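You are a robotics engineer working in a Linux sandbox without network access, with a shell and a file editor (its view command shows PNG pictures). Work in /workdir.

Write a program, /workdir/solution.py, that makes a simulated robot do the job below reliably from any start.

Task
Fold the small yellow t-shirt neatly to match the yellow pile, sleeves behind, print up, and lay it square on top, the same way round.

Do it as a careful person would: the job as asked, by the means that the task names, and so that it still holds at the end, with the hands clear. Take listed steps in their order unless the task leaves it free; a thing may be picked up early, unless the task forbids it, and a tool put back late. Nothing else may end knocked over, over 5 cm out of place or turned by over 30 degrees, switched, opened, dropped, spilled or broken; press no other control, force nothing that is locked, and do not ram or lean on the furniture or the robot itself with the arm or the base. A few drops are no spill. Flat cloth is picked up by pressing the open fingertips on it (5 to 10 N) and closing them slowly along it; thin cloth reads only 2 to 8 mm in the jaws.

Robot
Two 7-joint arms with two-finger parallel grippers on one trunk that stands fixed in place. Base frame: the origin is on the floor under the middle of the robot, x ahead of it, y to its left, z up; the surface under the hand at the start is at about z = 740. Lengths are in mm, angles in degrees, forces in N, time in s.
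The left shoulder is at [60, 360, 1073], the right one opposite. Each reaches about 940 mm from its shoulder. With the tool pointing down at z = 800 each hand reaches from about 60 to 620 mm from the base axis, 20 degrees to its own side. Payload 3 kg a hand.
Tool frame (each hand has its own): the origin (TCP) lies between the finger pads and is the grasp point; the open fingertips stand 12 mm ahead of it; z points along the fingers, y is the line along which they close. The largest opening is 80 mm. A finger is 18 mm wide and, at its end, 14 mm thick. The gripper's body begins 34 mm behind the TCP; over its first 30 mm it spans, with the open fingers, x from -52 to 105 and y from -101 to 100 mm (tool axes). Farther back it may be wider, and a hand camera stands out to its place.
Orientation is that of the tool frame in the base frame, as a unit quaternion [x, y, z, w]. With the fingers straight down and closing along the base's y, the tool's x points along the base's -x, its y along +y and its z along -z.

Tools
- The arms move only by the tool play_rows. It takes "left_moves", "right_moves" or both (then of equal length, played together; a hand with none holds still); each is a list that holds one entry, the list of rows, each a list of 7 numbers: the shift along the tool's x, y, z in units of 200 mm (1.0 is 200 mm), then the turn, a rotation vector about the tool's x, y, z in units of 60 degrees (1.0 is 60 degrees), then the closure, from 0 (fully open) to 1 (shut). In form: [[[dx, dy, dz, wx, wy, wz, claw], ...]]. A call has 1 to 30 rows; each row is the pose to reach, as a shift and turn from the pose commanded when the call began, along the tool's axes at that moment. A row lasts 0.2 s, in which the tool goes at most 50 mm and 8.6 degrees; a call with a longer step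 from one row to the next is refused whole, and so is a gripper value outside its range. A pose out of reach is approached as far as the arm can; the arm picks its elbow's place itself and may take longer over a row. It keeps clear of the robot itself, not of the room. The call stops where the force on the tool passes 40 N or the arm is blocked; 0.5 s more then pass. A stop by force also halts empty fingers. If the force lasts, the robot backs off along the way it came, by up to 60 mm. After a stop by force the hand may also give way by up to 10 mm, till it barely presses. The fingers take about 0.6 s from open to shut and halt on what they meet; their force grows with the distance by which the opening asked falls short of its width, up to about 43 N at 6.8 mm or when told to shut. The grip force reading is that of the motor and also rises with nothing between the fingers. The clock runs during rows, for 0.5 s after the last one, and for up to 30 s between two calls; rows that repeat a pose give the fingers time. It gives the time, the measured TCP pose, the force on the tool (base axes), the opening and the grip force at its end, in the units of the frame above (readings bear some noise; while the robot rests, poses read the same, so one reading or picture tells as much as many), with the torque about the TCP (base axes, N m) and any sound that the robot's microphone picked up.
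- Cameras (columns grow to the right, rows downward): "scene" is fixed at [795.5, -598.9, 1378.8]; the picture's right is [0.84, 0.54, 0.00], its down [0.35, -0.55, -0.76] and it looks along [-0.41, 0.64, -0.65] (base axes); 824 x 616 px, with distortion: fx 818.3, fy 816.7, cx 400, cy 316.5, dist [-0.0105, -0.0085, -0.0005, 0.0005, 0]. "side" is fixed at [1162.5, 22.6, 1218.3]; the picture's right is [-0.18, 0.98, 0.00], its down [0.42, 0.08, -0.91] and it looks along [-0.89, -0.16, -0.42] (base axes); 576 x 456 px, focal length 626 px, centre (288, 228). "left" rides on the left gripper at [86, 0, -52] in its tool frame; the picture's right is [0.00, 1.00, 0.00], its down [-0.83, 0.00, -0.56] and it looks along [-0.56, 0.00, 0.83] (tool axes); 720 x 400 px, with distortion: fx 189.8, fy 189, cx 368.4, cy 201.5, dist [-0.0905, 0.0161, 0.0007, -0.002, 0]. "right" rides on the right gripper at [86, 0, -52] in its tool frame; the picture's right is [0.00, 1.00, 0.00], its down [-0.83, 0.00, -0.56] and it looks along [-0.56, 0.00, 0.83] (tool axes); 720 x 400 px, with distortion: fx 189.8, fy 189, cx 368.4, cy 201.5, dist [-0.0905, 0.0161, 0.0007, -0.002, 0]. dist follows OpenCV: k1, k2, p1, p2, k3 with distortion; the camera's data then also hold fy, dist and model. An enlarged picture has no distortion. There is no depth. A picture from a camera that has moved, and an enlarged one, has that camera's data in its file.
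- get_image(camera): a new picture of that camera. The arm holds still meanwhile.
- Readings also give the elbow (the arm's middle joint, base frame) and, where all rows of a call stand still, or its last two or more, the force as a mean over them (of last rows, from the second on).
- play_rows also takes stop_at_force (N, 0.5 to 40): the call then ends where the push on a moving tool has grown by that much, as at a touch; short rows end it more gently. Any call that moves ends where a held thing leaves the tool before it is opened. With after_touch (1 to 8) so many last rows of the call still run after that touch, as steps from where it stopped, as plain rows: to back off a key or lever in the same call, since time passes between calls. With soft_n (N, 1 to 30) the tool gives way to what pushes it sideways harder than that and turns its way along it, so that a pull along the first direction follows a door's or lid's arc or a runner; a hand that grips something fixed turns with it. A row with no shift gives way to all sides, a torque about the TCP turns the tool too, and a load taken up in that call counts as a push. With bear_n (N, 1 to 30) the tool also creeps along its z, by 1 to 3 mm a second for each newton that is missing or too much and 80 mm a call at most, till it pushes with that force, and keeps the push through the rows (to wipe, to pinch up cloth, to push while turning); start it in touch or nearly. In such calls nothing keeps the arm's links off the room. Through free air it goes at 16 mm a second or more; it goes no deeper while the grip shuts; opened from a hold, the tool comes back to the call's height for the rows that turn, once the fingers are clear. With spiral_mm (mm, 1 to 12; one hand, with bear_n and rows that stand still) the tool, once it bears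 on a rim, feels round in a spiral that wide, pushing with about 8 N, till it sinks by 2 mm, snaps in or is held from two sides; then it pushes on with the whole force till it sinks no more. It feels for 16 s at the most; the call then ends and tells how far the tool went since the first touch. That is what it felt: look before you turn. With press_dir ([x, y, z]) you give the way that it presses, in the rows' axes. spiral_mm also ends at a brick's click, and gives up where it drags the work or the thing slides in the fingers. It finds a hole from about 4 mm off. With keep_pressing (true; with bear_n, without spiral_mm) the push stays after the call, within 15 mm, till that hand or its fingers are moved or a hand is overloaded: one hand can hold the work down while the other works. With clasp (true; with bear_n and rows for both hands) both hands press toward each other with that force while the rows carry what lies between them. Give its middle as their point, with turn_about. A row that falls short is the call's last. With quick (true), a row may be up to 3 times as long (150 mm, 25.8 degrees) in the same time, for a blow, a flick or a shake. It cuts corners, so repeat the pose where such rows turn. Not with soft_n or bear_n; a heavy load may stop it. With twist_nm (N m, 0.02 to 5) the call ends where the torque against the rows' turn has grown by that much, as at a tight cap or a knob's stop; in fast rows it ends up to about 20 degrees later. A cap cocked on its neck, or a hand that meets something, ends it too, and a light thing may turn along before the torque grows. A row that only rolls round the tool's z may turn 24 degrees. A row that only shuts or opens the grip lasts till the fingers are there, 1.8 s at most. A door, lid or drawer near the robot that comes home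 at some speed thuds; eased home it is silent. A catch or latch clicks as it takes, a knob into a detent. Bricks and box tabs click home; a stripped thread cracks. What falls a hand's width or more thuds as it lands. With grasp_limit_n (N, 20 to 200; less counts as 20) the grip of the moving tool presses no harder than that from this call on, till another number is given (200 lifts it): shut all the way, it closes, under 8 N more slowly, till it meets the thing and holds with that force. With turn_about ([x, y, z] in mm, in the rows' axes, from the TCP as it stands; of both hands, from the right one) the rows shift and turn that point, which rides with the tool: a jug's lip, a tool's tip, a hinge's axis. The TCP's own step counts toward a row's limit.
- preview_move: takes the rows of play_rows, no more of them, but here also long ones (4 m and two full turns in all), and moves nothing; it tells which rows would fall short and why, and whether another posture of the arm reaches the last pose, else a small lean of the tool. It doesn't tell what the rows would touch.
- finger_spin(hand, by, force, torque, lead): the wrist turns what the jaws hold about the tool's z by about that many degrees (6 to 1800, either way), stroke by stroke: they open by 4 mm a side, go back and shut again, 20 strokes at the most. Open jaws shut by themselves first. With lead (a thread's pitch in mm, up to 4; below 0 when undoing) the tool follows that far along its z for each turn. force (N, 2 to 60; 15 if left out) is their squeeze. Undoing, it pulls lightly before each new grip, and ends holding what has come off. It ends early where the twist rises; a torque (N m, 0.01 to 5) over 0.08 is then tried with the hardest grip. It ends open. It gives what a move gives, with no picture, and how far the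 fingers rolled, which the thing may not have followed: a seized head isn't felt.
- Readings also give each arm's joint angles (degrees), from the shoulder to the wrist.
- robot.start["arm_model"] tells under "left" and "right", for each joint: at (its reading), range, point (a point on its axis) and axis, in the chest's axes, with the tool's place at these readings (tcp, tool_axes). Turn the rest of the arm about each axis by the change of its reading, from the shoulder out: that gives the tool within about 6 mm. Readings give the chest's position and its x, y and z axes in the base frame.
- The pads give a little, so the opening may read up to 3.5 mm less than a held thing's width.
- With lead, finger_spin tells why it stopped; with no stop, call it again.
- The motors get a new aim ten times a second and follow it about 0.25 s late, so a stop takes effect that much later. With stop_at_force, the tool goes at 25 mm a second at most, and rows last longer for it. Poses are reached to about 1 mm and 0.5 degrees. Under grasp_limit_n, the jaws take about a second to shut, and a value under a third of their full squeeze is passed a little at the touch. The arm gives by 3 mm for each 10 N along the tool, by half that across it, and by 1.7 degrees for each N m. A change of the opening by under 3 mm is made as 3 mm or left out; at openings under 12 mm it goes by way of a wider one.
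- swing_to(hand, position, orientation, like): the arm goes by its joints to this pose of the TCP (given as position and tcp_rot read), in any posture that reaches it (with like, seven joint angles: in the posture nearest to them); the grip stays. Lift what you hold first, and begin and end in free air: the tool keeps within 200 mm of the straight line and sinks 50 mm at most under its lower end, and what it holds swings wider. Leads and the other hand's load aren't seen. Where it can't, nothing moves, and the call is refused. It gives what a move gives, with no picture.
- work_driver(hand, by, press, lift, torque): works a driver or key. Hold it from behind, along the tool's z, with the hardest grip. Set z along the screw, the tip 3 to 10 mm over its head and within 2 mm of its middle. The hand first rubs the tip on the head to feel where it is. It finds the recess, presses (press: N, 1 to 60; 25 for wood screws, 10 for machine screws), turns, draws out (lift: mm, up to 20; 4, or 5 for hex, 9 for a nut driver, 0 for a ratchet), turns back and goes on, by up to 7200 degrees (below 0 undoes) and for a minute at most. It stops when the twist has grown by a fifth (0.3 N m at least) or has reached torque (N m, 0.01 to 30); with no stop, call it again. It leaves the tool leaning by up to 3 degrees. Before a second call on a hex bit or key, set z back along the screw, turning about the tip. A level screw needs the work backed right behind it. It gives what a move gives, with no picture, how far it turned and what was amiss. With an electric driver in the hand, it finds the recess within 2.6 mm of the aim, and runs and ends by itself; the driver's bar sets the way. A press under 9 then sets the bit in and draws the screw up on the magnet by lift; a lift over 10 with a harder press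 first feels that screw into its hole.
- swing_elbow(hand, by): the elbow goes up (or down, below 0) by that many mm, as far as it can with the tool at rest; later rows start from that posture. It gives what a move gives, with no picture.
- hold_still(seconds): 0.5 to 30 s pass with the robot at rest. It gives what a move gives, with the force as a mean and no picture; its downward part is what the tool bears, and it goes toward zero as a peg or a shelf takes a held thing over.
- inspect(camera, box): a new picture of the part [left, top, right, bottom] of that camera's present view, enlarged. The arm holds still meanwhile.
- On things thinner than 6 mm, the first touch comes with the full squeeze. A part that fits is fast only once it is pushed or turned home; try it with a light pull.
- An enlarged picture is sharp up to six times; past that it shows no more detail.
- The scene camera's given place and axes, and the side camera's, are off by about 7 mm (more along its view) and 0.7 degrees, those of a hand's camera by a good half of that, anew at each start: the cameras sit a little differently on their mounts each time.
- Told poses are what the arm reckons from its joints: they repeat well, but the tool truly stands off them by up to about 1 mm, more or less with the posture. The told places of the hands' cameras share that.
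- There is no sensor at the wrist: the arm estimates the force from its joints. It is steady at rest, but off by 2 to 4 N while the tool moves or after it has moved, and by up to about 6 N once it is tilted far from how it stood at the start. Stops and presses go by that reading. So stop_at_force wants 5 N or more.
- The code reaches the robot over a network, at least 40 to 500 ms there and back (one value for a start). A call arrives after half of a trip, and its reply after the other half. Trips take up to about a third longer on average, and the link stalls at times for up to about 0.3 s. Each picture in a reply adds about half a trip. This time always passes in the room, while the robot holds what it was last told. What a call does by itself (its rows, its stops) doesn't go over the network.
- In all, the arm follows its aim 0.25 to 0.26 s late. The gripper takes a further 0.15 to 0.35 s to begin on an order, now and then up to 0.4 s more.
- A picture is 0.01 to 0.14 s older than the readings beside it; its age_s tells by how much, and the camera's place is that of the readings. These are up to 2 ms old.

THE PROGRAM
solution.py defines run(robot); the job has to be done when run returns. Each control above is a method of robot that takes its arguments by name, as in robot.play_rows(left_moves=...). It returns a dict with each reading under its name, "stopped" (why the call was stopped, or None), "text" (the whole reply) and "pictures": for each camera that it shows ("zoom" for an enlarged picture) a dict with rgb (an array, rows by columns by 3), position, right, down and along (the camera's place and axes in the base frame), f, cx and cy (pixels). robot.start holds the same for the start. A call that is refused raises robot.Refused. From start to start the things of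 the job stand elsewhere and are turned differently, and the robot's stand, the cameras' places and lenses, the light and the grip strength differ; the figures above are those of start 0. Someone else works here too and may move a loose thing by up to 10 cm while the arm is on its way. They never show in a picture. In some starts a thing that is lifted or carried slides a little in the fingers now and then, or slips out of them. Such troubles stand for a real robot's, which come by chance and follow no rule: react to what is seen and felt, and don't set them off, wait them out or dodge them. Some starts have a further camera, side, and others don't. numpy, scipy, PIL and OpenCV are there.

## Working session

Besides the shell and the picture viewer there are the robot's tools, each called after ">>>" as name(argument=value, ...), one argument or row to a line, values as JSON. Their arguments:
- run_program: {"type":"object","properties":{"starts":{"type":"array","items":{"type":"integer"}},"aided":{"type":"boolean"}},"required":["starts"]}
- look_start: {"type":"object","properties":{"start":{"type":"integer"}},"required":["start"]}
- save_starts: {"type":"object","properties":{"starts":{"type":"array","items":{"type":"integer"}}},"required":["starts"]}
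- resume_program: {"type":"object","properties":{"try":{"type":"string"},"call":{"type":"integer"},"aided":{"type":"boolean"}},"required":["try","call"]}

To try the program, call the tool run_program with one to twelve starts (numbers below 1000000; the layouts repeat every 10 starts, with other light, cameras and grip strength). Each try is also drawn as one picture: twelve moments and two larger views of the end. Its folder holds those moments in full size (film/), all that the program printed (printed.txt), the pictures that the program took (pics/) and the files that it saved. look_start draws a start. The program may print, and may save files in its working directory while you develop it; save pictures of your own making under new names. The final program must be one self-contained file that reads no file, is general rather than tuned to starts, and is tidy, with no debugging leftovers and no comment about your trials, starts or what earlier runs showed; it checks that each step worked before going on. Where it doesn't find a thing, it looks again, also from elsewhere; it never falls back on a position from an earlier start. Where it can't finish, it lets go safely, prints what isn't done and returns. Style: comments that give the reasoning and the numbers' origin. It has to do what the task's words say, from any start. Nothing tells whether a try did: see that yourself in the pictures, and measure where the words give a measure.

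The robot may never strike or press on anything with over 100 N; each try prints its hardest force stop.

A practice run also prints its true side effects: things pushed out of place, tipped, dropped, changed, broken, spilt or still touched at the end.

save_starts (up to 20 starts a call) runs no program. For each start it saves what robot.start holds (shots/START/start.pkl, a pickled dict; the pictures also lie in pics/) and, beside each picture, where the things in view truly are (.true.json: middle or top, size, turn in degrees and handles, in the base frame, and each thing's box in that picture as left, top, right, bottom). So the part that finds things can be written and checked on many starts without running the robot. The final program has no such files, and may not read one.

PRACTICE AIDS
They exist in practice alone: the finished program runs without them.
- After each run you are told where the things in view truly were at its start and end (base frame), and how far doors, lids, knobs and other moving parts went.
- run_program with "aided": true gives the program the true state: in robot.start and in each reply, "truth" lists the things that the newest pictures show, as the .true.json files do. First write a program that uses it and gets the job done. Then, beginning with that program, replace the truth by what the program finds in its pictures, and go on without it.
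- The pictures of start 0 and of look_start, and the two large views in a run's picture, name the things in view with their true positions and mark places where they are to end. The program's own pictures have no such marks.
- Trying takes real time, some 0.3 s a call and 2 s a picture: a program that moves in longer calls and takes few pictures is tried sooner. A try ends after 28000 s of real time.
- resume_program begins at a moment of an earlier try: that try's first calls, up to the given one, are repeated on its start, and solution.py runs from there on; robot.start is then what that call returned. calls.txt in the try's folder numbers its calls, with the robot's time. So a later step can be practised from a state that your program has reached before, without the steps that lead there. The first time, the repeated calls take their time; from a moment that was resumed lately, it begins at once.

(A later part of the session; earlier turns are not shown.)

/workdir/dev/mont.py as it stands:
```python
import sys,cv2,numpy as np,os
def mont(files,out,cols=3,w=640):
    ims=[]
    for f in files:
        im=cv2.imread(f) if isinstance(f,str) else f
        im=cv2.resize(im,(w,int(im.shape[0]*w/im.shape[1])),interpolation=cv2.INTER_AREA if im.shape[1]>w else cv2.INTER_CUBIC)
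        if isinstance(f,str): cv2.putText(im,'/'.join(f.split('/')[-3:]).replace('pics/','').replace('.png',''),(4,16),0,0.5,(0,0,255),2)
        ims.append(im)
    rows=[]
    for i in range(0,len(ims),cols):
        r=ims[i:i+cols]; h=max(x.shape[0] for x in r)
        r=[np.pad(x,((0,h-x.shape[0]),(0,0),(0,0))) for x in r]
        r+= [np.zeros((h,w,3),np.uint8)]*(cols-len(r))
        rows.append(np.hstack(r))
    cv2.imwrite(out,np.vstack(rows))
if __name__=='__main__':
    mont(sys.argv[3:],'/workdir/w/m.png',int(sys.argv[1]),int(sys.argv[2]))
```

```bash
cd /workdir; sed -n 1240,1580p dev/main.py
```

```text
        end, inward = tip(spots, -cost)
        log('corner', hand, end); top.mark(end, (0, 255, 255), 5); save('corner', top.draw)  #D
        self.take_tip(hand, end, inward)

    def take_tip(self, hand, end, inward):
        place = complex(self.room.off_pile(end + 18 * inward))
        if self.room.pinch_cost(hand, place) > 3 * FEASIBLE:
            raise Mishap('no hand can pinch the shirt where it lies')
        self.arms.pinch({hand: self.stance(hand, place, inward, 60)}, 52)

    def trail(self, hand):
        """Let the shirt hang from one hand, trail it onto the table and give a view of its tail."""
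        arms, other = self.arms, OTHER[hand]
        end, way = self.room.plan_trail(hand, self.shirt)
        # The hand travels 100 farther than it sinks, which draws out a tail that has landed in a bunch.
        start, target = end - 535 * way, end - 335 * way
        # Jaws that close along the way leave the cloth free to lie down on either face.
        yaw = min(deg(way) + np.arange(-270, 271, 180), key=lambda y: abs(y - deg(end - SHOULDER[hand])))
        over = within_reach(hand, arms.place(hand) + 0.6 * (self.shirt - arms.place(hand)))
        if other in arms.holding:
            arms.release(other)
        arms.move(**arms.approach({other: parked(other)}), **{
            hand: [to(), to(arms.place(hand) + 0.3 * (over - arms.place(hand)), max(arms.height(hand), 200)),
                   to(over, 560, (yaw + arms.yaw(hand)) / 2, 0)]})
        arms.move((48, 48, 44), **{hand: [to(start, 525, yaw), to(end - 70 * way, 90), to(end)],
                                   other: [to(), viewing(other, target - 100 * way, 480), viewing(other, target - 50 * way, 480)]})
        return self.snap(other, target, 260)

    def take_ends(self):
        """Hand the shirt on from tail to tail, until the hands hold its longest stretch."""
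        arms, room = self.arms, self.room
        for turn in range(5):
            hand = min(arms.holding, key=lambda h: abs(arms.place(h) - SHOULDER[h]))
            top = self.trail(hand)
            spots, held = top.places[self.shirt_in(top)], arms.place(hand)
            hindrance = np.minimum(*[room.pinch_cost(h, spots) for h in HANDS])
            end, inward = tip(spots, np.abs(spots - held) - 8 * np.maximum(hindrance - 2 * FEASIBLE, 0))
            length, self.shirt = abs(end - held), (end + held) / 2
            log('TAIL', turn, length); top.mark(end); top.text('%.0f' % length); save('tail', top.draw)  #D
            costs = {h: room.pinch_cost(h, end + 22 * inward) + (h == hand) for h in HANDS}
            # From a sleeve to the far hem corner is 500; the grip and the rise to the hand use up
            # about 50 of that.  Less is put up with in the end, as collar and hem can take turns for ever.
            if (length > (400 if turn < 2 else 330) and costs[OTHER[hand]] < 2 * FEASIBLE
                    and clash_cost((held, end)[::SIDE[hand]], (90, 15)[::SIDE[hand]]) < FEASIBLE):
                self.take_tip(OTHER[hand], end, inward)
                return length
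            arms.release(hand)
            self.take_tip(min(HANDS, key=costs.get), end, inward)
        raise Mishap("the shirt doesn't hang free")

    def lay_by_ends(self, length):
        plan = self.room.plan_ends(length)
        self.room.drift += 7 * (self.room.shove(plan.frame, plan.stops) > 2)
        self.follow(plan, plan.stops)
        self.shirt, self.laid_by, self.hemward, self.setbacks = plan.frame(200 - 135j), 'ends', plan.frame.way(-1j), 0
        self.unseen_print = [True, False]

    def ends_shown(self, top, cloth):
        """The neck and the hem, where they show.

        A true neck's flaw is under 3, or up to 4.5 if the print is under it.  Many an edge looks
        like a hem, so that must lie where the neck or the last lay says it does.
        """
        bands, spots = top.bands(cloth), top.places[cloth]
        necks = [neck._replace(flaw=neck.flaw - 1.5 * any(abs(band.origin - neck.frame(BAND)) < 22 for band in bands))
                 for neck in top.necks(cloth)]
        necks = sorted((neck for neck in necks if neck.flaw < 3.1), key=lambda neck: neck.flaw)[:1]
        hems = [hem for hem in top.hems(cloth) if hem.flaw < 8.5 and (
            dot(hem.frame.axis, self.hemward) > 0.4 or any(abs(hem.frame.origin - neck.frame.origin) < 50 for neck in necks))]
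        if self.laid_by in ('neck', 'sleeves'):
            # Here the far end is the hem, even where a corner is tucked under.
            ends = np.array([spots[dot(spots, self.hemward * cis(turn)).argmax()] for turn in (42, -42)])
            axis = -1j * unit(ends[0] - ends[1])
            if 200 < abs(ends[0] - ends[1]) < 350 and dot(axis, self.hemward) > 0.85:
                hems = [Edge(ends, Frame(ends.mean() - HEM_CORNER.real * axis, axis), 5)]
        ends = [('hem', hem) for hem in hems]
        for neck in necks:
            # A shirt that lies folded this short has a hem corner on or under a shoulder.
            if self.laid_by == 'ends' and neck.frame.local(spots).real.max() < 352:
                ends += [('sleeves', neck._replace(places=np.array(
                    [spots[np.abs(spots - neck.frame(z)).argmin()] for z in pair(68 + 212j)])))]
            else:
                ends += [('neck', neck)]
        return ends

    def flatten(self, top, cloth):
        """Hang the shirt by its shoulders or its hem and lay it down; False if neither can be taken.

        The far end comes to lie flat.  The held end does too, unless the shirt is turned over.
        """
        options = []
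        for end, edge in self.ends_shown(top, cloth):
            places = self.grips_at(top, cloth, edge.places)
            faces = [True] if top.print_up(edge.frame, cloth) else self.unseen_print[end != 'hem' and self.laid_by == 'ends':]
            for hand, print_up in product(HANDS, faces):
                cost = self.pair_cost(hand, places)
                log('  end', end, np.round(places), 'flaw', edge.flaw, 'cost', cost, hand, 'print up', print_up)  #D
                for turn_over in (not print_up,) if end == 'hem' else (False, True):
                    if cost < 3 * FEASIBLE:
                        plan = self.room.plan_flat(end, hand, turn_over, print_up != turn_over)
                        merit = cost + plan.cost + turn_over / 2 + edge.flaw / 10 + (end == self.laid_by) + 2 * (end != 'hem')
                        options += [(merit, end, hand, places, edge, plan, print_up != turn_over)] * (plan.cost < 5 * FEASIBLE)
        if not options:
            return False
        _, end, hand, places, edge, plan, print_up = min(options, key=lambda option: option[0])
        [top.mark(z, (255, 255, 255), 5) for z in places]; top.text('%.1f %s%s' % (edge.flaw, 'UP' if top.print_up(edge.frame, cloth) else 'DOWN', ' turn' * (plan.frame.sign < 0)), 2); save(end, top.draw)  #D
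        self.pinch_pair(hand, places, edge.frame.axis, 30)
        self.follow(plan, plan.stops, abs(places[0] - places[1]))
        self.shirt, self.laid_by, self.hemward = plan.frame(200 - 170j), end, plan.frame.way(1j if end == 'hem' else -1j)
        self.unseen_print = [print_up and (end == 'sleeves' or plan.stops[-1].places[0].imag < 0)]
        return True

    # -- folding

    def drape(self, creases, errors=0):
        """Take the shirt by the best of these creases and drape it; False if none is within reach.

        `errors` tell how far out the crease lies.  The strip's frame has v toward that crease.
        """
        options = []
        for crease, hand in product(creases, HANDS):
            cost = self.pair_cost(hand, crease.places, crease.frame.way(1j))
            if cost < 2 * FEASIBLE:
                plan = self.room.plan_drape(hand, -crease.frame.sign)
                log('  page', hand, crease.frame.sign, crease.flaw, cost, plan.cost)  #D
                options += [(cost + plan.cost + 8 * crease.flaw, crease, plan)] * (plan.cost < 3.5 * FEASIBLE)
        if not options:
            return False
        _, crease, plan = min(options, key=lambda option: option[0])
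        self.pinch_pair(plan.hand, crease.places, crease.frame.way(1j))
        self.strip = None
        # Most of this crease's error is made up for by the next, so that the width comes out right.
        self.follow(plan, draping(2 * CREASES.imag + 0.3 * errors), abs(crease.places[0] - crease.places[1]))
        self.strip = Frame(plan.frame(-2j * crease_at(WAIST)), plan.frame.axis, crease.frame.sign)
        self.shirt, self.laid_by, self.hemward, self.setbacks, self.unseen_print = self.strip(200), None, 0, 0, [False]
        return True

    def measure_strip(self):
        """The strip's frame (by its print), its two edges at some u, where to take it, and its flaw."""
        planned = self.strip
        top = self.look(planned(200), 250, 430, 10)
        cloth = self.shirt_in(top)
        spots, bands = top.places[cloth], top.bands(cloth)
        if not bands:
            save('strip', top.draw)  #D
            raise Lost('the print is not up')
        local, us = planned.local(spots), np.arange(60, 340, 20)
        axis = unit(planned.way(1 + 1j * np.polyfit(us, [edges(local, u).mean() for u in us], 1)[0]))
        frame = Frame(bands[0].origin - BAND * axis, axis, planned.sign)
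        local, us = frame.local(spots), np.array([35, 80, 130, WAIST, 290, 365])
        sides = us[:, None] + 1j * np.array([edges(local, u) for u in us])
        slant = planned.sign * deg((bands[0].axis / axis) ** 2) / 2
        # It is held along the lettering, so that a sheared strip hangs square, and 18 in from its edges.
        across = sides[3].imag + [18, -18]
        waist = frame(WAIST + 1j * across.mean() + 1j * (across - across.mean()) * cis(slant))[::int(frame.sign)]
        excess, ends = np.diff(sides.imag)[:, 0] - 2 * crease_at(us), np.percentile(local.real, [0.1, 99.9])
        flaws = (excess.max() / 26, -excess[:4].min() / 16, abs(sides.imag[:2].mean()) / 15, abs(slant) / 9,
                 (ends[1] - 402) / 40, np.interp(self.room.waist_cost(waist), [0, 1.5 * FEASIBLE, 6 * FEASIBLE], [0, 1, 1.4]))
        log('STRIP', planned.local(frame.origin), deg(axis / planned.axis), 'slant', slant, 'ends', ends, 'sides', sides.imag.T.round().tolist(), 'excess', excess.round(), 'flaws', np.array(flaws)); top.poly(frame(mirrored([-13 + 76j, 402 + 74j]))); top.text(str(excess.round())); save('strip', top.draw)  #D
        return frame, sides, waist, max(flaws)

    def perfect_strip(self):
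        """While the strip is faulty or can't be taken where it lies, keep its better crease and
        make the other anew.  Gives the places at which to take it.
        """
        frame, sides, waist, flaw = self.measure_strip()
        for lenience in (1, 1.15):
            if flaw < lenience and self.setbacks < 2:
                break
            distances = np.abs(sides.imag)
            for side in np.abs(distances - crease_at(sides.real)).mean(0).argsort():
                turned = Frame(frame.origin, frame.axis, frame.sign * (1 if side else -1))
                errors = np.interp(CREASES.real, sides.real[:, 0], distances[:, side]) - CREASES.imag
                log('REDO', side, errors)  #D
                if abs(errors[0]) < 16 and self.drape([Edge(turned(CREASES + 1j * (errors - 6)), turned, 0)], errors):
                    frame, sides, waist, flaw = self.measure_strip()
                    break
        if flaw > 1.35 or self.setbacks > 1:
            raise Lost("the sides don't fold evenly")
        return waist

    def stack(self, held):
        """Take the strip across its middle and trail it onto the pile, hem half under."""
        arms, pile, floor = self.arms, self.room.pile, self.room.pile_height
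        leftward, middle = unit(held[0] - held[1]), held.mean()
        apart = np.array([1, -1]) * abs(held[0] - middle)
        log('waist cost', float(self.room.waist_cost(held)))  #D
        arms.pinch({hand: (place, deg(leftward / 1j) - 90 * SIDE[hand], lean)
                    for hand, place, lean in zip(HANDS, held, self.room.waist_leans(held))}, 50, 2, close=True)
        final = -1j * pile.axis

        def stop(u, height, gap=0, speed=22):
            return Stop(pile(u) + apart * final, floor + height, 0, gap, speed)

        turned = middle + apart * leftward * (final / leftward) ** 0.25
        self.strip, self.pile_covered = None, True
        arms.carry([Stop(held, 110, speed=35), Stop(turned, floor + 255, speed=35), stop(-125, 262, speed=35)], APART + 6, loose=2)
        self.film()  #D
        arms.carry([stop(-132, 241), stop(-112, 209), stop(0, 103), stop(86, 38), stop(86, 32), stop(86, 32, 45),
                    stop(106, 32, 45), stop(106, 150, 45, 40)], APART + 6)
        self.shirt, self.stacked = pile.origin, True

    def pat(self, sides):
        """Push the shoulders, which spread while they hang, in from both sides until they are flush."""
        arms, pile = self.arms, self.room.pile
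        # The fingertips stand 14 below the TCP and 13 farther in; they pass just above the pile.
        height, outside = self.room.pile_height + 15, np.maximum(np.abs(sides) + 28, 125)

        def ways(*points):
            return {hand: [to(pile(-55 - 1j * SIDE[hand] * np.full(2, v)[k]), level, deg(-pile.axis) - 90 * SIDE[hand],
                              1j * SIDE[hand] * pile.axis * APART, 36) for v, level in points]
                    for k, hand in enumerate(HANDS)}
        arms.move(**arms.close_in({hand: way[0] for hand, way in ways((outside, 150)).items()}))
        arms.move((25, 8, 14, 40), **ways((outside, height), (PILE_WIDTH / 2 + 5, height), (outside, height), (outside, 150)))

    def film(self):  #D
        for cam in ('scene', 'side'):  #D
            if cam in self.robot.start.get('pictures', {}): save(cam, self.robot.get_image(camera=cam)['pictures'][cam]['rgb'])  #D

    def check_stack(self):
        """How far the shirt on the pile is from neat (1 is as much as may pass), and where its sides are."""
        pile = self.room.pile
        top = self.look(pile.origin, 190, 420, self.room.pile_height + 15)
        cloth = top.cloth()
        if cloth is None or not top.bands(cloth):
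            return np.inf, None
        local, band = pile.local(top.places[cloth]), top.bands(cloth)[0]
        ends, sides = np.percentile(local.real, [0.1, 99.9]), np.percentile(local.imag, [0.1, 99.9])
        rims = np.array([edges(local, u) for u in np.arange(-70, 71, 20)])
        # The collar is in line with the print's middle.
        slant, middle = deg((band.axis / pile.axis) ** 2) / 2, pile.local(band.origin) - 1j * sides.mean()
        collar = middle - BAND * cis(slant)
        flaws = (np.abs(ends - np.array([-1, 1]) * PILE_LENGTH / 2).max() / 20, np.abs(np.abs(sides) - PILE_WIDTH / 2).max() / 20,
                 abs(np.ptp(ends) - PILE_LENGTH) / 18, abs(np.ptp(sides) - PILE_WIDTH) / 20,
                 np.abs(sides - np.median(rims, axis=0)).max() / 14, abs(middle.imag) / 18, abs(collar.imag) / 22, abs(slant) / 9)
        log('END', ends, sides, 'size', np.ptp(ends).round(), np.ptp(sides).round(), 'band', np.round(pile.local(band.origin)), 'collar', np.round(collar.imag), 'true', self.arms.truth and np.round(pile.local(complex(*self.arms.truth['neck'][:2])).imag - sides.mean()), 'flaws', np.array(flaws), 'top', self.arms.truth and self.arms.truth['top_z']); top.poly(pile(FOLDED)); top.text('%.0fx%.0f %.1f' % (np.ptp(ends), np.ptp(sides), max(flaws))); save('end', top.draw); self.film()  #D
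        return max(flaws), sides

    def square_up(self):
        """Whether the shirt lies neatly on the pile, at need after a pat."""
        flaw, sides = self.check_stack()
        if flaw < 2 and (np.abs(sides).max() > PILE_WIDTH / 2 + 9 or np.ptp(sides) > PILE_WIDTH + 11):
            try:
                self.pat(sides)
            except Mishap as mishap:
                print('The pat broke off:', mishap)
                log('PAT FAILED', mishap)  #D
                self.let_go()
            flaw, _ = self.check_stack()
        return flaw < 1

    # -- the whole

    def go_on(self):
        """Look at the shirt, and take the next step toward a strip."""
        top = self.look(self.shirt, 320, 520)
        try:
            cloth = self.shirt_in(top)
        except Lost:
            if not self.pile_covered or abs(self.shirt - self.room.pile.origin) > 250:
                raise
            return self.take_from_pile()
        # The longer it takes, the less exacting is the choice.
        lenience = 1 + self.arms.reading['t'] / 2000
        creases = [crease for crease in top.creases(cloth, self.to_pile(top), self.room.pile_height)
                   if crease.flaw < lenience]
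        if creases: save('crease', top.draw)  #D
        if self.setbacks > 6 or not self.drape(creases):
            self.setbacks += 1
            if self.setbacks > 2:
                self.room.avoid_last_plan()
            if self.setbacks > 4 or not self.flatten(top, cloth):
                self.take_corner(top, cloth)

    def attempt(self, number):
        arms = self.arms
        if not arms.holding and not self.stacked:
            self.survey((0, 120j, -120j, -100)[number % 4])
            if number == 0:
                self.take_heap()
        while arms.reading['t'] < TIME_LIMIT or self.strip or self.stacked:
            if self.stacked:
                if self.square_up():
                    return True
                self.stacked = False
                if arms.reading['t'] < TIME_LIMIT:
                    self.take_from_pile()
            elif arms.holding:
                self.strip = None
                self.lay_by_ends(self.take_ends())
            elif not self.strip:
                self.go_on()
            else:
                waist = self.perfect_strip()
                self.room.put_pile(self.find_pile(self.room.pile.origin, self.room.pile_height))
                self.stack(waist)
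        return False

    def let_go(self):
        """Put the shirt back where it last lay, and take the hands away."""
        arms = self.arms
        for hand in sorted(arms.holding, key=lambda h: -abs(self.shirt - SHOULDER[h])):
            with suppress(Mishap):
                if len(arms.holding) == 1 and arms.height(hand) > 120:
                    arms.move(**arms.approach({OTHER[hand]: parked(OTHER[hand])}))
                    arms.move(**{hand: [to(within_reach(hand, self.shirt)), to(height=110)]})
            with suppress(Mishap):
                arms.release(hand)
        # One arm may be in the other's way, so each has two turns, the higher one first.
        for hand in 2 * sorted(HANDS, key=arms.height, reverse=True):
            with suppress(Mishap):
                arms.move(**arms.approach({hand: parked(hand)}))

    def recover(self, again, lost=False):
        """After a mishap a hand that still holds the shirt goes on with it, unless that has just failed."""
        self.arms.take_stock()
        self.setbacks += 1
        if lost or self.setbacks > 3 or self.arms.holding:
            self.strip, self.stacked = None, False
        if self.room:
            self.room.avoid_last_plan()
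        if again:
            self.let_go()
            self.arms.take_stock()


def run(robot):
    job, done, failed_at = Job(robot), False, -np.inf
    for number in range(30):
        try:
            done = job.attempt(number)
        except SystemExit: return  #D
        except Mishap as mishap:
            print('Starting over:', mishap)
            log('MISHAP', mishap)  #D
            job.recover(job.arms.reading['t'] < failed_at + 20, isinstance(mishap, Lost))
            failed_at = job.arms.reading['t']
        if done or job.arms.reading['t'] > TIME_LIMIT:
            break
    job.recover(True)
    print('The shirt lies folded on the pile.' if done else 'Not done: the shirt is not folded and on the pile.')
```

```bash
cd /workdir; awk '/t=39[0-9]|t=4[0-9][0-9]/{f=1} f' runs/021_start263/log.txt | cut -c1-230 | head -120; ls runs/021_start263 runs/021_start263/film
```

```text
  t=397.6 (10 rows) L [633. 354. 890.] y-85 w48.0 F[0, 2, 0] j3 -12 e-16 R [ 317. -728. 1070.] y-55 w43.7 F[0, -1, 0] j3 -39 e-77
  t=401.0 swing right [661.5, 73.0, 890.5] [32.9, 43.7, 2.1, 81.6, 7.4, 51.0, -65.3] None
  t=404.0 (8 rows) L [633. 353. 755.] y-85 w48.0 F[0, 0, 3] j3 -6 e-21 R [660.  75. 754.] y95 w48.0 F[0, -2, 3] j3 3 e-13
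  t=406.4 (1 rows) L [633. 354. 755.] y-85 w3.5 F[0, 0, 4] j3 -6 e-21 R [660.  76. 754.] y95 w3.9 F[1, -1, 3] j3 3 e-13
  t=407.3 (1 rows) L [633. 353. 768.] y-85 w3.5 F[1, 0, 0] j3 -7 e-21 R [659.  75. 767.] y95 w3.9 F[0, 0, 1] j3 3 e-14
lay hem 20.79 left (786+154j) 90.0 -1 start v -390.0 end 0.0 span 281.54
  t=414.0 (30 rows) L [671. 287. 852.] y-91 w3.5 F[0, 0, 1] j3 -12 e-29 R [669.  22. 853.] y89 w3.9 F[-1, -2, 0] j3 -3 e2
  t=417.8 (12 rows) L [816. 288. 892.] y-91 w43.7 F[0, 0, 0] j3 -12 e-24 R [816.  22. 891.] y89 w43.7 F[-1, 0, 2] j3 -4 e7
  t=421.1 swing right [317.7, -728.3, 1070.2] [-55.2, -16.7, 0.2, 136.9, -0.1, 59.7, 0.1] None
  t=423.6 (9 rows) R [ 318. -729. 1070.] y-55 w43.7 F[-1, -2, 0] j3 0 e0 L [ 652.  140. 1190.] y-20 w79.6 F[-1, 0, -1] j3 -23 e-26
   truth {'top_z': 808.0, 'own_corners': [[811.0, 303.0, 764.0], [828.0, 12.0, 762.0], [543.0, 10.0, 671.0], [479.0, 354.0, 742.0]], 'lies_open': 0.87, 'neck': [421.0, 136.0, 782.0]}
   hem [838. +12.j 824.+309.j] flaw 2.1501732
  end hem [812.+293.j 823. +25.j] flaw 2.1501732 cost 29.01 left print up False
  end hem [812.+293.j 823. +25.j] flaw 2.1501732 cost 3335879.53 right print up False
corner right (441+67.5j)
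  t=431.3 (30 rows) L [ 316.  727. 1068.] y55 w79.6 F[0, 1, -1] j3 -55 e139 R [455.  76. 786.] y-50 w52.6 F[-2, -2, 1] j3 17 e-53
  t=432.7 ELBOW left 138.52 64.34 [316.4, 726.3, 1068.0] None
  t=433.9 (3 rows) L [ 316.  726. 1068.] y55 w79.6 F[0, 1, -1] j3 -34 e65 R [457.  76. 754.] y-50 w52.6 F[-1, -1, 1] j3 12 e-41
  t=439.7 (2 rows) R [456.  76. 754.] y-50 w4.3 F[0, -1, 2] j3 10 e-37
  t=440.6 (1 rows) R [456.  76. 768.] y-50 w4.3 F[-1, -1, 1] j3 8 e-27
trail right 3.25 (774+64j) 0.0
  t=444.4 (15 rows) L [ 316.  727. 1068.] y55 w79.6 F[0, 1, -1] j3 -34 e66 R [ 576.  119. 1300.] y20 w3.9 F[0, -1, 1] j3 19 e-16
   room -37.57 29 38
   room -12.57 53 54
   room -114.98 44 54
MISHAP the arms would meet
trail right 3.28 (276+58j) 180.0
  t=446.4 (6 rows) L [ 316.  727. 1068.] y55 w79.6 F[0, 1, -1] j3 -34 e65 R [ 624.  137. 1301.] y55 w3.9 F[-2, 0, 1] j3 22 e-19
  t=453.1 (30 rows) R [275.  58. 831.] y90 w3.9 F[0, -1, 0] j3 30 e-51 L [ 634.   72. 1163.] y-27 w79.6 F[-2, -1, 0] j3 7 e8
   truth {'top_z': 838.0, 'own_corners': [[657.0, 59.0, 748.0], [543.0, 86.0, 742.0], [401.0, 79.0, 776.0], [395.0, 9.0, 578.0]], 'lies_open': 0.35, 'neck': [284.0, 3.0, 790.0]}
TAIL 0 398.54
  t=455.5 (3 rows) R [275.  58. 890.] y90 w70.2 F[1, -2, 0] j3 38 e-22
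  t=458.5 swing right [317.9, -728.6, 1070.1] [-55.2, -16.6, 0.1, 136.8, 0.5, 59.8, -0.3] None
  t=462.4 (16 rows) R [ 318. -729. 1070.] y-55 w70.2 F[-1, -2, 0] j3 0 e0 L [658.  54. 754.] y-97 w51.9 F[-1, 0, 0] j3 12 e38
  t=463.9 (2 rows) L [658.  54. 753.] y-97 w0.0 F[0, 1, 0] j3 12 e38
  t=464.7 (1 rows) L [658.  54. 768.] y-97 w0.0 F[0, 1, 0] j3 12 e38
EMPTY {'left': ((656.64656815315+54.79237240954275j), np.float64(-97.31671802876824), np.complex128(-0j))}
  t=468.1 (11 rows) R [ 318. -729. 1070.] y-55 w70.2 F[-1, -1, 0] j3 0 e0 L [658.  53. 754.] y-97 w65.5 F[0, 1, 0] j3 11 e36
  t=469.7 (2 rows) L [658.  54. 753.] y-97 w0.0 F[-1, 1, 0] j3 11 e35
  t=470.5 (1 rows) L [657.  54. 768.] y-97 w0.0 F[0, 1, -1] j3 11 e36
EMPTY {'left': ((656.64656815315+54.79237240954275j), np.float64(-97.31671802876824), np.complex128(-0j))}
MISHAP the fingers closed on nothing
  t=471.7 (3 rows) L [658.  54. 891.] y-97 w40.2 F[0, 0, -2] j3 14 e34
  t=474.6 swing left [317.7, 728.1, 1070.2] [-54.8, -16.8, -0.1, 137.0, -0.2, 59.7, 0.1] None
runs/021_start263:
calls.txt
film
film.png
log.txt
pics
printed.txt
solution.py
v01_pile.jpg
v02_room.jpg
v03_heap.jpg
v04_tail.jpg
v05_tail.jpg
v06_sleeves.jpg
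v07_hem.jpg
v08_tail.jpg
v09_corner.jpg
v10_tail.jpg
v11_sleeves.jpg
v12_hem.jpg
v13_tail.jpg
v14_corner.jpg
v15_tail.jpg
v16_hem.jpg
v17_corner.jpg
v18_tail.jpg

runs/021_start263/film:
00_0s.png
01_21s.png
02_60s.png
03_86s.png
04_112s.png
05_138s.png
06_177s.png
07_216s.png
08_264s.png
09_320s.png
10_404s.png
11_475s.png
```

```bash
cd /workdir; python3 dev/mont.py 5 380 runs/021_start263/v0[2-9]*.jpg runs/021_start263/v1*.jpg; grep -E "^(lay|trail|TAIL|MISHAP|corner|  plans|  end)" runs/021_start263/log.txt | cut -c1-170
```

```text
trail left 0.47 (726+520j) 80.0
TAIL 0 244.07
trail left 0.65 (726+520j) 80.0
TAIL 1 476.54
  plans ends left [1, -1] [10.9, 21.5, 14.0, 20.6]
lay ends 10.88 left (360+274j) 78.0 1 start v -340.0 end 0.0 span inf
  end sleeves [615.+138.j 418.+476.j] flaw 2.29 cost 15676166.24 left print up True
  end sleeves [615.+138.j 418.+476.j] flaw 2.29 cost 0.58 right print up True
  plans hem right [1] [24.1, 20.8]
  plans hem left [1] [29.9, 30.7]
  plans sleeves right [1] [20.8, 15.7, 15.7]
  plans hem right [-1] [29.9, 30.8]
  plans hem left [-1] [24.1, 20.8]
  plans sleeves right [-1] [17.6, 17.8, 17.2]
lay sleeves 15.71 right (708+412j) -110.0 1 start v -272.0 end -30.0 span 391.28
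  end hem [388.+381.j 493.+642.j] flaw 5 cost 9689297499.54 left print up True
  end hem [388.+381.j 493.+642.j] flaw 5 cost 2.23 right print up True
  plans hem left [1] [29.9, 30.7]
  end neck [650.+317.j 739.+528.j] flaw -0.18 cost 87611065215.95 left print up True
  end neck [650.+317.j 739.+528.j] flaw -0.18 cost 936.42 right print up True
lay hem 29.85 left (498+412j) 20.0 1 start v -415.0 end 0.0 span 280.86
MISHAP the arms would meet
trail left 0.71 (726+520j) 80.0
TAIL 0 459.56
  plans ends left [1, -1] [10.9, 21.5, 14.0, 20.6]
lay ends 10.89 left (360+274j) 78.0 1 start v -340.0 end 0.0 span inf
corner left (641.05+366.43j)
trail left 0.63 (726+520j) 80.0
TAIL 0 485.72
  plans ends left [1, -1] [10.9, 21.5, 14.0, 20.6]
lay ends 10.88 left (360+274j) 78.0 1 start v -340.0 end 0.0 span inf
  end sleeves [623.+145.j 414.+475.j] flaw 1.35 cost 21494724.85 left print up True
  end sleeves [623.+145.j 414.+475.j] flaw 1.35 cost 0.57 right print up True
  plans hem right [1] [24.1, 20.8]
  plans hem left [1] [32.2, 33.0]
  plans sleeves right [1] [23.1, 18.1, 18.0]
  plans hem right [-1] [30.8, 31.6]
  plans hem left [-1] [24.1, 20.8]
  plans sleeves right [-1] [18.5, 18.7, 18.0]
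lay sleeves 18.05 right (882+232j) -94.0 1 start v -272.0 end -90.0 span 390.97
  end hem [572.+130.j 613.+406.j] flaw 5 cost 380847.73 left print up True
  end hem [572.+130.j 613.+406.j] flaw 5 cost 1.8 right print up True
  plans hem left [1] [32.2, 33.0]
  end neck [806.+124.j 830.+352.j] flaw 1.76 cost 271959420.27 left print up True
  end neck [806.+124.j 830.+352.j] flaw 1.76 cost 460.1 right print up True
lay hem 32.18 left (498+412j) 20.0 1 start v -415.0 end 0.0 span 279.01
MISHAP the arms would meet
trail left 0.51 (726+520j) 80.0
TAIL 0 466.93
  plans ends left [1, -1] [20.1, 21.5, 18.7, 9.4, 11.2, 7.3]
lay ends 7.32 left (864+250j) 92.0 -1 start v -280.0 end -90.0 span inf
corner left (570.58+365.79j)
trail left 0.5 (714+520j) 82.0
TAIL 0 423.64
  plans ends left [1, -1] [21.4, 26.0, 18.4, 8.3, 11.1, 6.4]
lay ends 6.36 left (870+238j) 90.0 -1 start v -280.0 end -90.0 span inf
  end hem [661. +74.j 632.+355.j] flaw 4.2304173 cost 31020.74 left print up True
  end hem [661. +74.j 632.+355.j] flaw 4.2304173 cost 31020.74 left print up False
  end hem [661. +74.j 632.+355.j] flaw 4.2304173 cost 0.31 right print up True
  plans hem left [1] [33.5, 34.4]
  end hem [661. +74.j 632.+355.j] flaw 4.2304173 cost 0.31 right print up False
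  plans hem left [-1] [24.1, 20.8]
lay hem 20.79 left (786+154j) 90.0 -1 start v -390.0 end 0.0 span 281.54
  end hem [812.+293.j 823. +25.j] flaw 2.1501732 cost 29.01 left print up False
  end hem [812.+293.j 823. +25.j] flaw 2.1501732 cost 3335879.53 right print up False
corner right (441+67.5j)
trail right 3.25 (774+64j) 0.0
MISHAP the arms would meet
trail right 3.28 (276+58j) 180.0
TAIL 0 398.54
MISHAP the fingers closed on nothing
```

View /workdir/w/m.png

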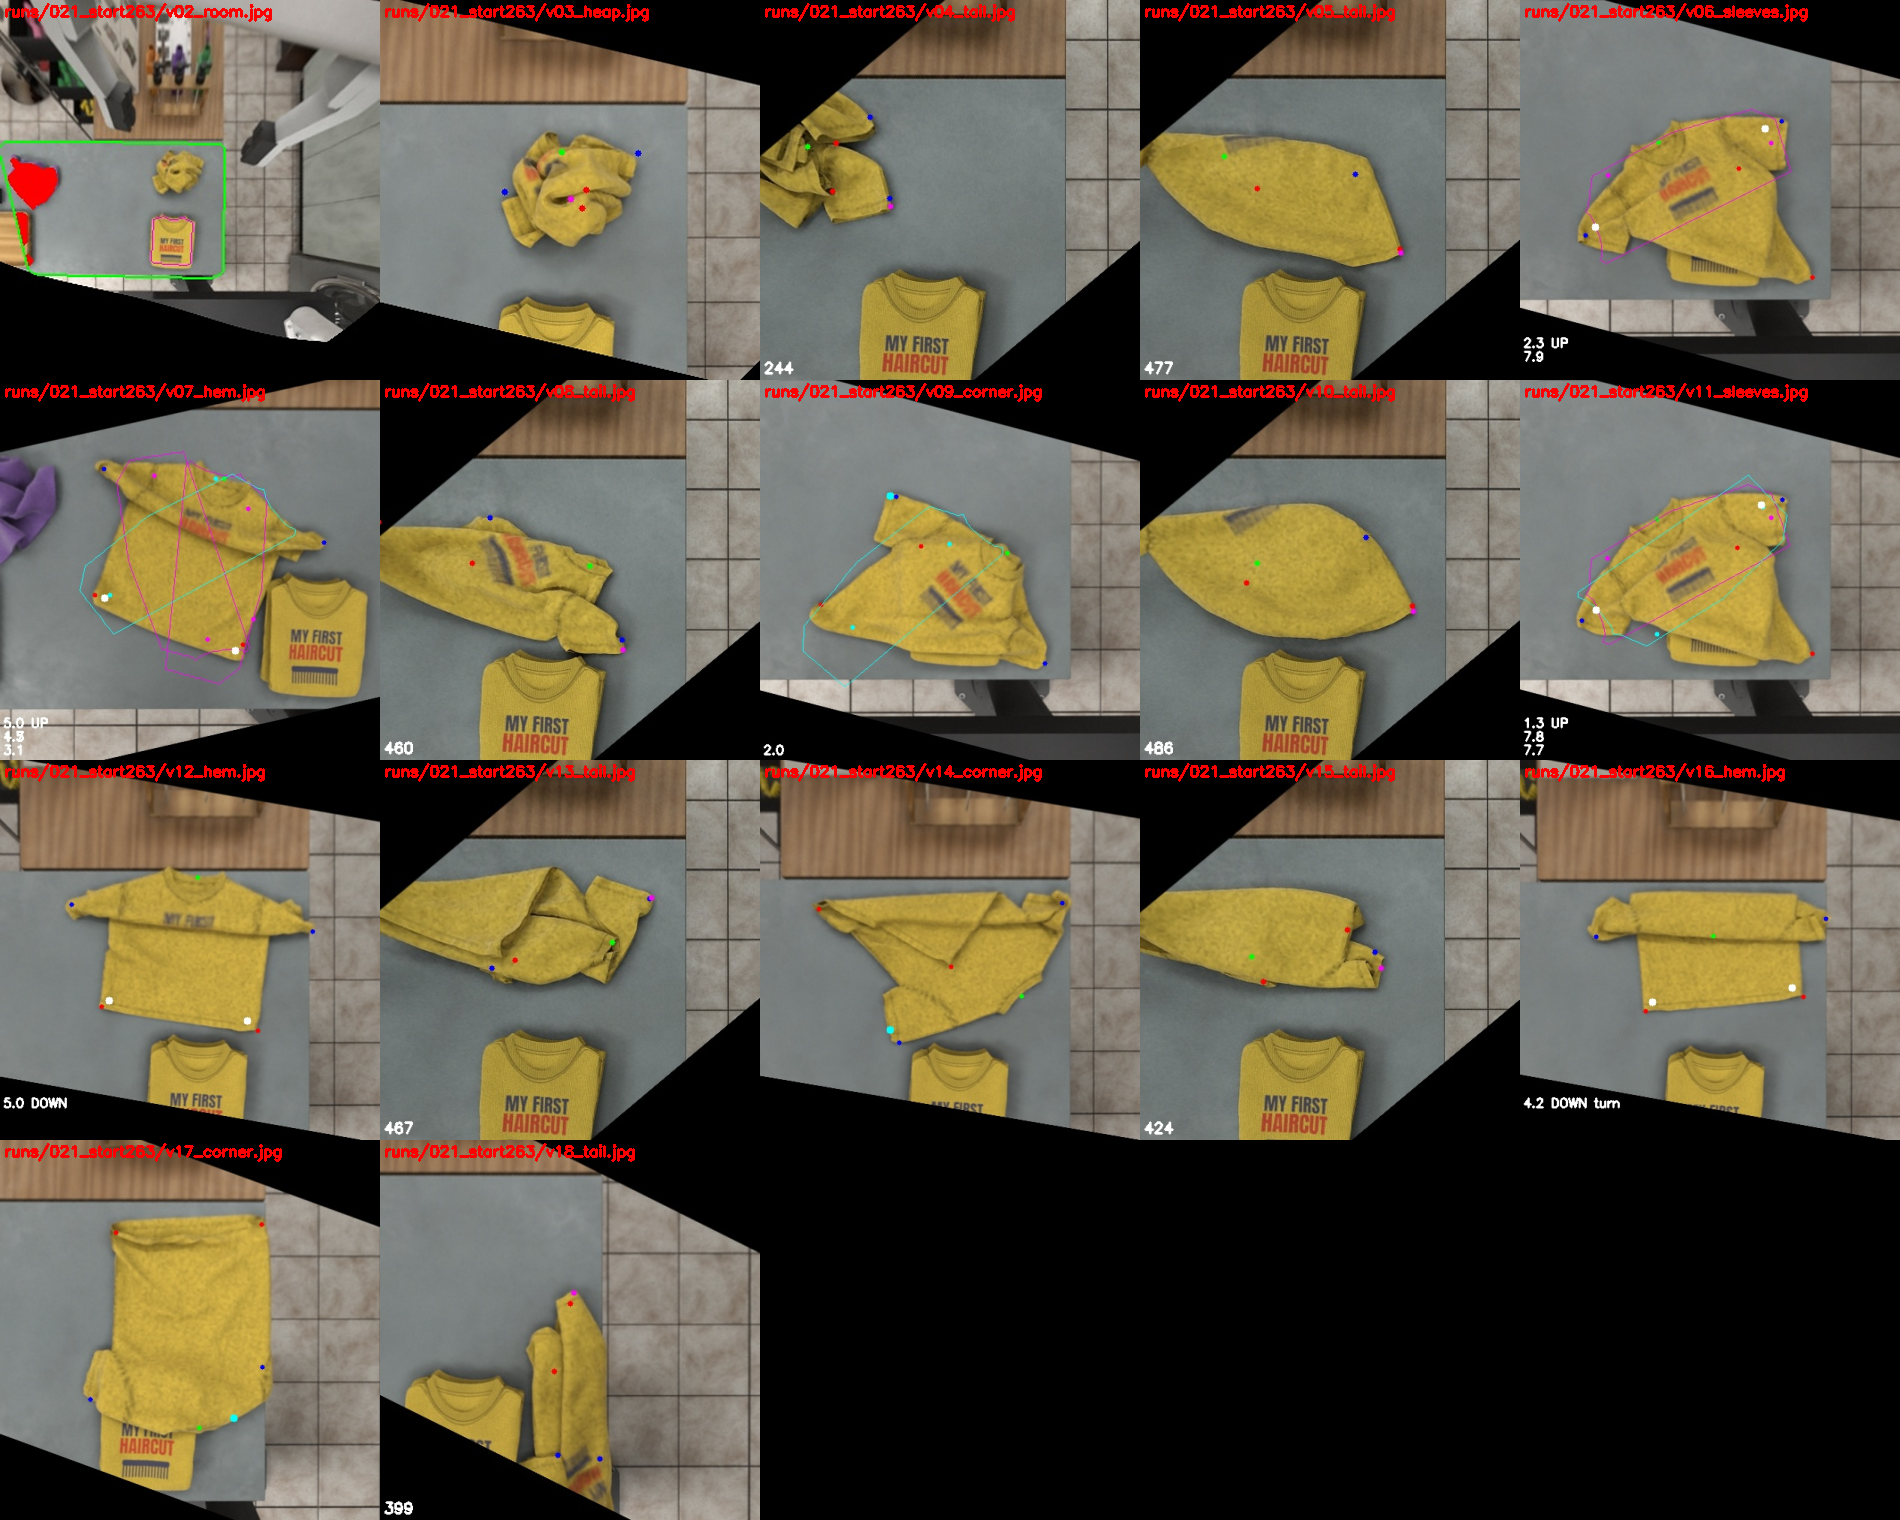

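```bash
cd /workdir; grep -E "^(lay|trail|TAIL|MISHAP|corner|STRIP|REDO|waist|END|  page|   room)" runs/021_start243/log.txt | cut -c1-330; echo ----; awk '/t=2[5-9][0-9]/{f=1} f' runs/021_start244/log.txt | cut -c1-330 | head -30; python3 dev/mont.py 6 316 runs/021_start243/v0[3-9]*.jpg runs/021_start243/v1*.jpg runs/021_start243/v2*.jpg
```

```text
trail left 0.46 (726+520j) 80.0
TAIL 0 227.61
trail left 0.68 (726+520j) 80.0
TAIL 1 375.7
trail right 3.56 (780+58j) 0.0
TAIL 2 376.63
   room 2.07 4 15
lay ends 12.66 left (426+232j) 78.0 1 start v -340.0 end 0.0 span inf
lay hem 21.17 right (786+154j) -90.0 1 start v -390.0 end 0.0 span 268.54
lay hem 29.65 right (492+412j) -158.0 -1 start v -415.0 end 0.0 span 281.12
   room -3.93 40 41
MISHAP the arms would meet
trail left 0.38 (726+520j) 80.0
TAIL 0 452.31
trail left 0.57 (714+520j) 82.0
TAIL 1 343.54
trail right 3.53 (780+58j) 0.0
   room -33.93 31 40
   room -15.66 55 56
   room -116.24 35 56
MISHAP the arms would meet
trail right 3.98 (228+46j) -176.0
TAIL 0 376.83
trail left 0.46 (726+520j) 80.0
TAIL 1 444.73
lay ends 11.96 left (432+244j) 74.0 1 start v -340.0 end 0.0 span inf
lay neck 8.51 right (444+502j) -126.0 -1 start v -315.0 end -30.0 span 219.97
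   room 20.76 32 35
   room 23.25 0 35
lay hem 21.17 right (786+154j) -90.0 1 start v -390.0 end 0.0 span 250.33
  page right -1 1.1 1.94 12.67
lay drape 12.67 right (546+88j) 110.0 1 start v -259.0 end -208.0 span 292.91
STRIP (14.24+1.68j) 2.83 slant -3.59 ends [ 10.9 401.2] sides [[-22.0, -76.0, -77.0, -75.0, -73.0, -76.0], [78.0, 81.0, 78.0, 78.0, 81.0, 84.0]] excess [-52.   5.   3.   3.   5.  12.] flaws [ 0.5  3.3  1.   0.4 -0.   0.2]
REDO 1 [ 3.1 10.3]
REDO 0 [-36.3   2. ]
REDO 1 [ 3.1 10.3]
REDO 0 [-36.3   2. ]
MISHAP the sides don't fold evenly
corner left (637.92+40.26j)
trail left 0.41 (714+520j) 82.0
TAIL 0 258.86
trail left 0.66 (726+520j) 80.0
TAIL 1 353.54
trail right 3.91 (276+52j) 180.0
TAIL 2 398.53
lay ends 12.03 left (432+232j) 76.0 1 start v -340.0 end 0.0 span inf
----
  t=254.7 swing left [702.2, 273.5, 889.8] [3.8, 37.4, 2.6, 89.3, 5.5, 68.1, -157.3] None
  t=258.6 swing right [539.0, 150.9, 889.8] [49.7, 33.2, -2.4, 103.3, -12.7, 30.0, 38.6] None
  t=261.4 (9 rows) L [682. 232. 758.] y-161 w49.6 F[0, 0, 1] j3 4 e19 R [561. 191. 758.] y19 w49.6 F[-2, -2, 3] j3 -3 e11
  t=264.3 (2 rows) L [683. 232. 757.] y-161 w4.9 F[-1, 1, 2] j3 4 e18 R [560. 192. 758.] y19 w5.2 F[-1, 0, 4] j3 -3 e12
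  t=265.2 (1 rows) L [682. 232. 770.] y-161 w4.8 F[1, 0, -1] j3 4 e18 R [561. 191. 771.] y19 w5.0 F[-2, 1, -1] j3 -3 e12
  t=269.8 (18 rows) L [ 522.   62. 1044.] y-93 w4.8 F[0, 1, -2] j3 12 e4 R [ 515.  -67. 1044.] y87 w5.0 F[0, 2, -1] j3 11 e1
  t=276.0 (23 rows) L [346.  72. 845.] y-93 w4.8 F[0, 0, -2] j3 75 e84 R [339. -57. 846.] y87 w5.0 F[-1, 0, -1] j3 25 e-14
   MISS left 102.43 [291.6+74.2j 192.  +0.j  -93.2 +0.j   -1.2-22.j   45.  +0.j ]
   MISS right 101.86 [284.4-54.6j 192.  +0.j   86.8 +0.j    1.2+22.j   45.  +0.j ]
   TEXT ["left joints allow a turn about the tool's z of: [200.0, 0.0]", "right joints allow a turn about the tool's z of: [230.0, -100.0]", 'stops so far: 1', 'stopped in row 17 (left hand): the arm was blocked (arm near the other arm); the commanded pose is now the measured one']
MISHAP stopped in row 17 (left hand): the arm was blocked (arm near the other arm); the commanded pose is now the measured one
trail left 0.28 (420+514j) 120.0
  t=278.1 (2 rows) R [339. -58. 890.] y87 w70.6 F[0, 0, -2] j3 24 e14
  t=281.6 swing right [318.0, -728.4, 1070.6] [-53.5, -16.7, -1.4, 137.0, -0.2, 59.6, 0.4] None
  t=285.4 (12 rows) R [ 319. -728. 1070.] y-55 w70.6 F[0, -1, 0] j3 -1 e-3 L [ 512.  150. 1302.] y-32 w4.5 F[1, 1, -1] j3 139 e40
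  t=293.0 (30 rows) L [493. 386. 905.] y30 w4.3 F[0, 1, -1] j3 108 e38 R [ 512.  -68. 1158.] y25 w76.4 F[1, 0, 0] j3 44 e37
  t=295.6 (5 rows) L [419. 513. 832.] y30 w4.3 F[-1, 0, 0] j3 120 e-70 R [ 524.   95. 1177.] y44 w79.5 F[-2, 0, -1] j3 52 e-54
   truth {'top_z': 837.0, 'own_corners': [[480.0, 364.0, 747.0], [582.0, 294.0, 745.0], [621.0, 344.0, 756.0], [547.0, 425.0, 776.0]], 'lies_open': 0.27, 'neck': [534.0, 358.0, 766.0]}
TAIL 0 281.8
  t=299.4 (3 rows) L [419. 513. 891.] y30 w69.9 F[0, 1, 0] j3 112 e81
  t=302.0 swing right [317.8, -729.1, 1069.7] [-53.8, -16.6, -1.2, 136.9, -0.4, 59.6, 0.3] None
  t=307.6 swing left [583.0, 305.1, 890.3] [22.4, 13.1, -16.2, 132.0, 6.3, 35.8, 24.3] None
  t=310.0 (8 rows) R [ 318. -729. 1070.] y-55 w79.5 F[0, 0, -1] j3 -1 e-2 L [583. 306. 756.] y23 w51.9 F[-2, 1, 9] j3 -10 e-35
  t=313.0 (1 rows) L [584. 307. 756.] y23 w2.9 F[0, 2, 8] j3 -10 e-34
  t=314.0 (1 rows) L [583. 305. 768.] y23 w2.9 F[0, 0, 0] j3 -10 e-34
trail left 0.51 (414+532j) 118.0
  t=317.5 (12 rows) R [ 319. -728. 1070.] y-55 w79.5 F[0, -1, 0] j3 -1 e-2 L [ 534.  364. 1300.] y25 w2.9 F[0, 1, -1] j3 -18 e24
  t=324.4 (30 rows) L [459. 448. 854.] y28 w2.9 F[1, 0, -1] j3 -23 e-8 R [ 528.   33. 1172.] y37 w79.5 F[0, -2, 0] j3 51 e-31
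  t=325.9 (3 rows) L [414. 533. 829.] y28 w2.9 F[-1, -1, -1] j3 -30 e-23 R [ 513.  108. 1178.] y46 w79.5 F[0, -2, 0] j3 54 e-59
   truth {'top_z': 836.0, 'own_corners': [[507.0, 282.0, 747.0], [408.0, 529.0, 830.0], [595.0, 270.0, 751.0], [577.0, 108.0, 743.0]], 'lies_open': 0.42, 'neck': [608.0, 181.0, 746.0]}
```

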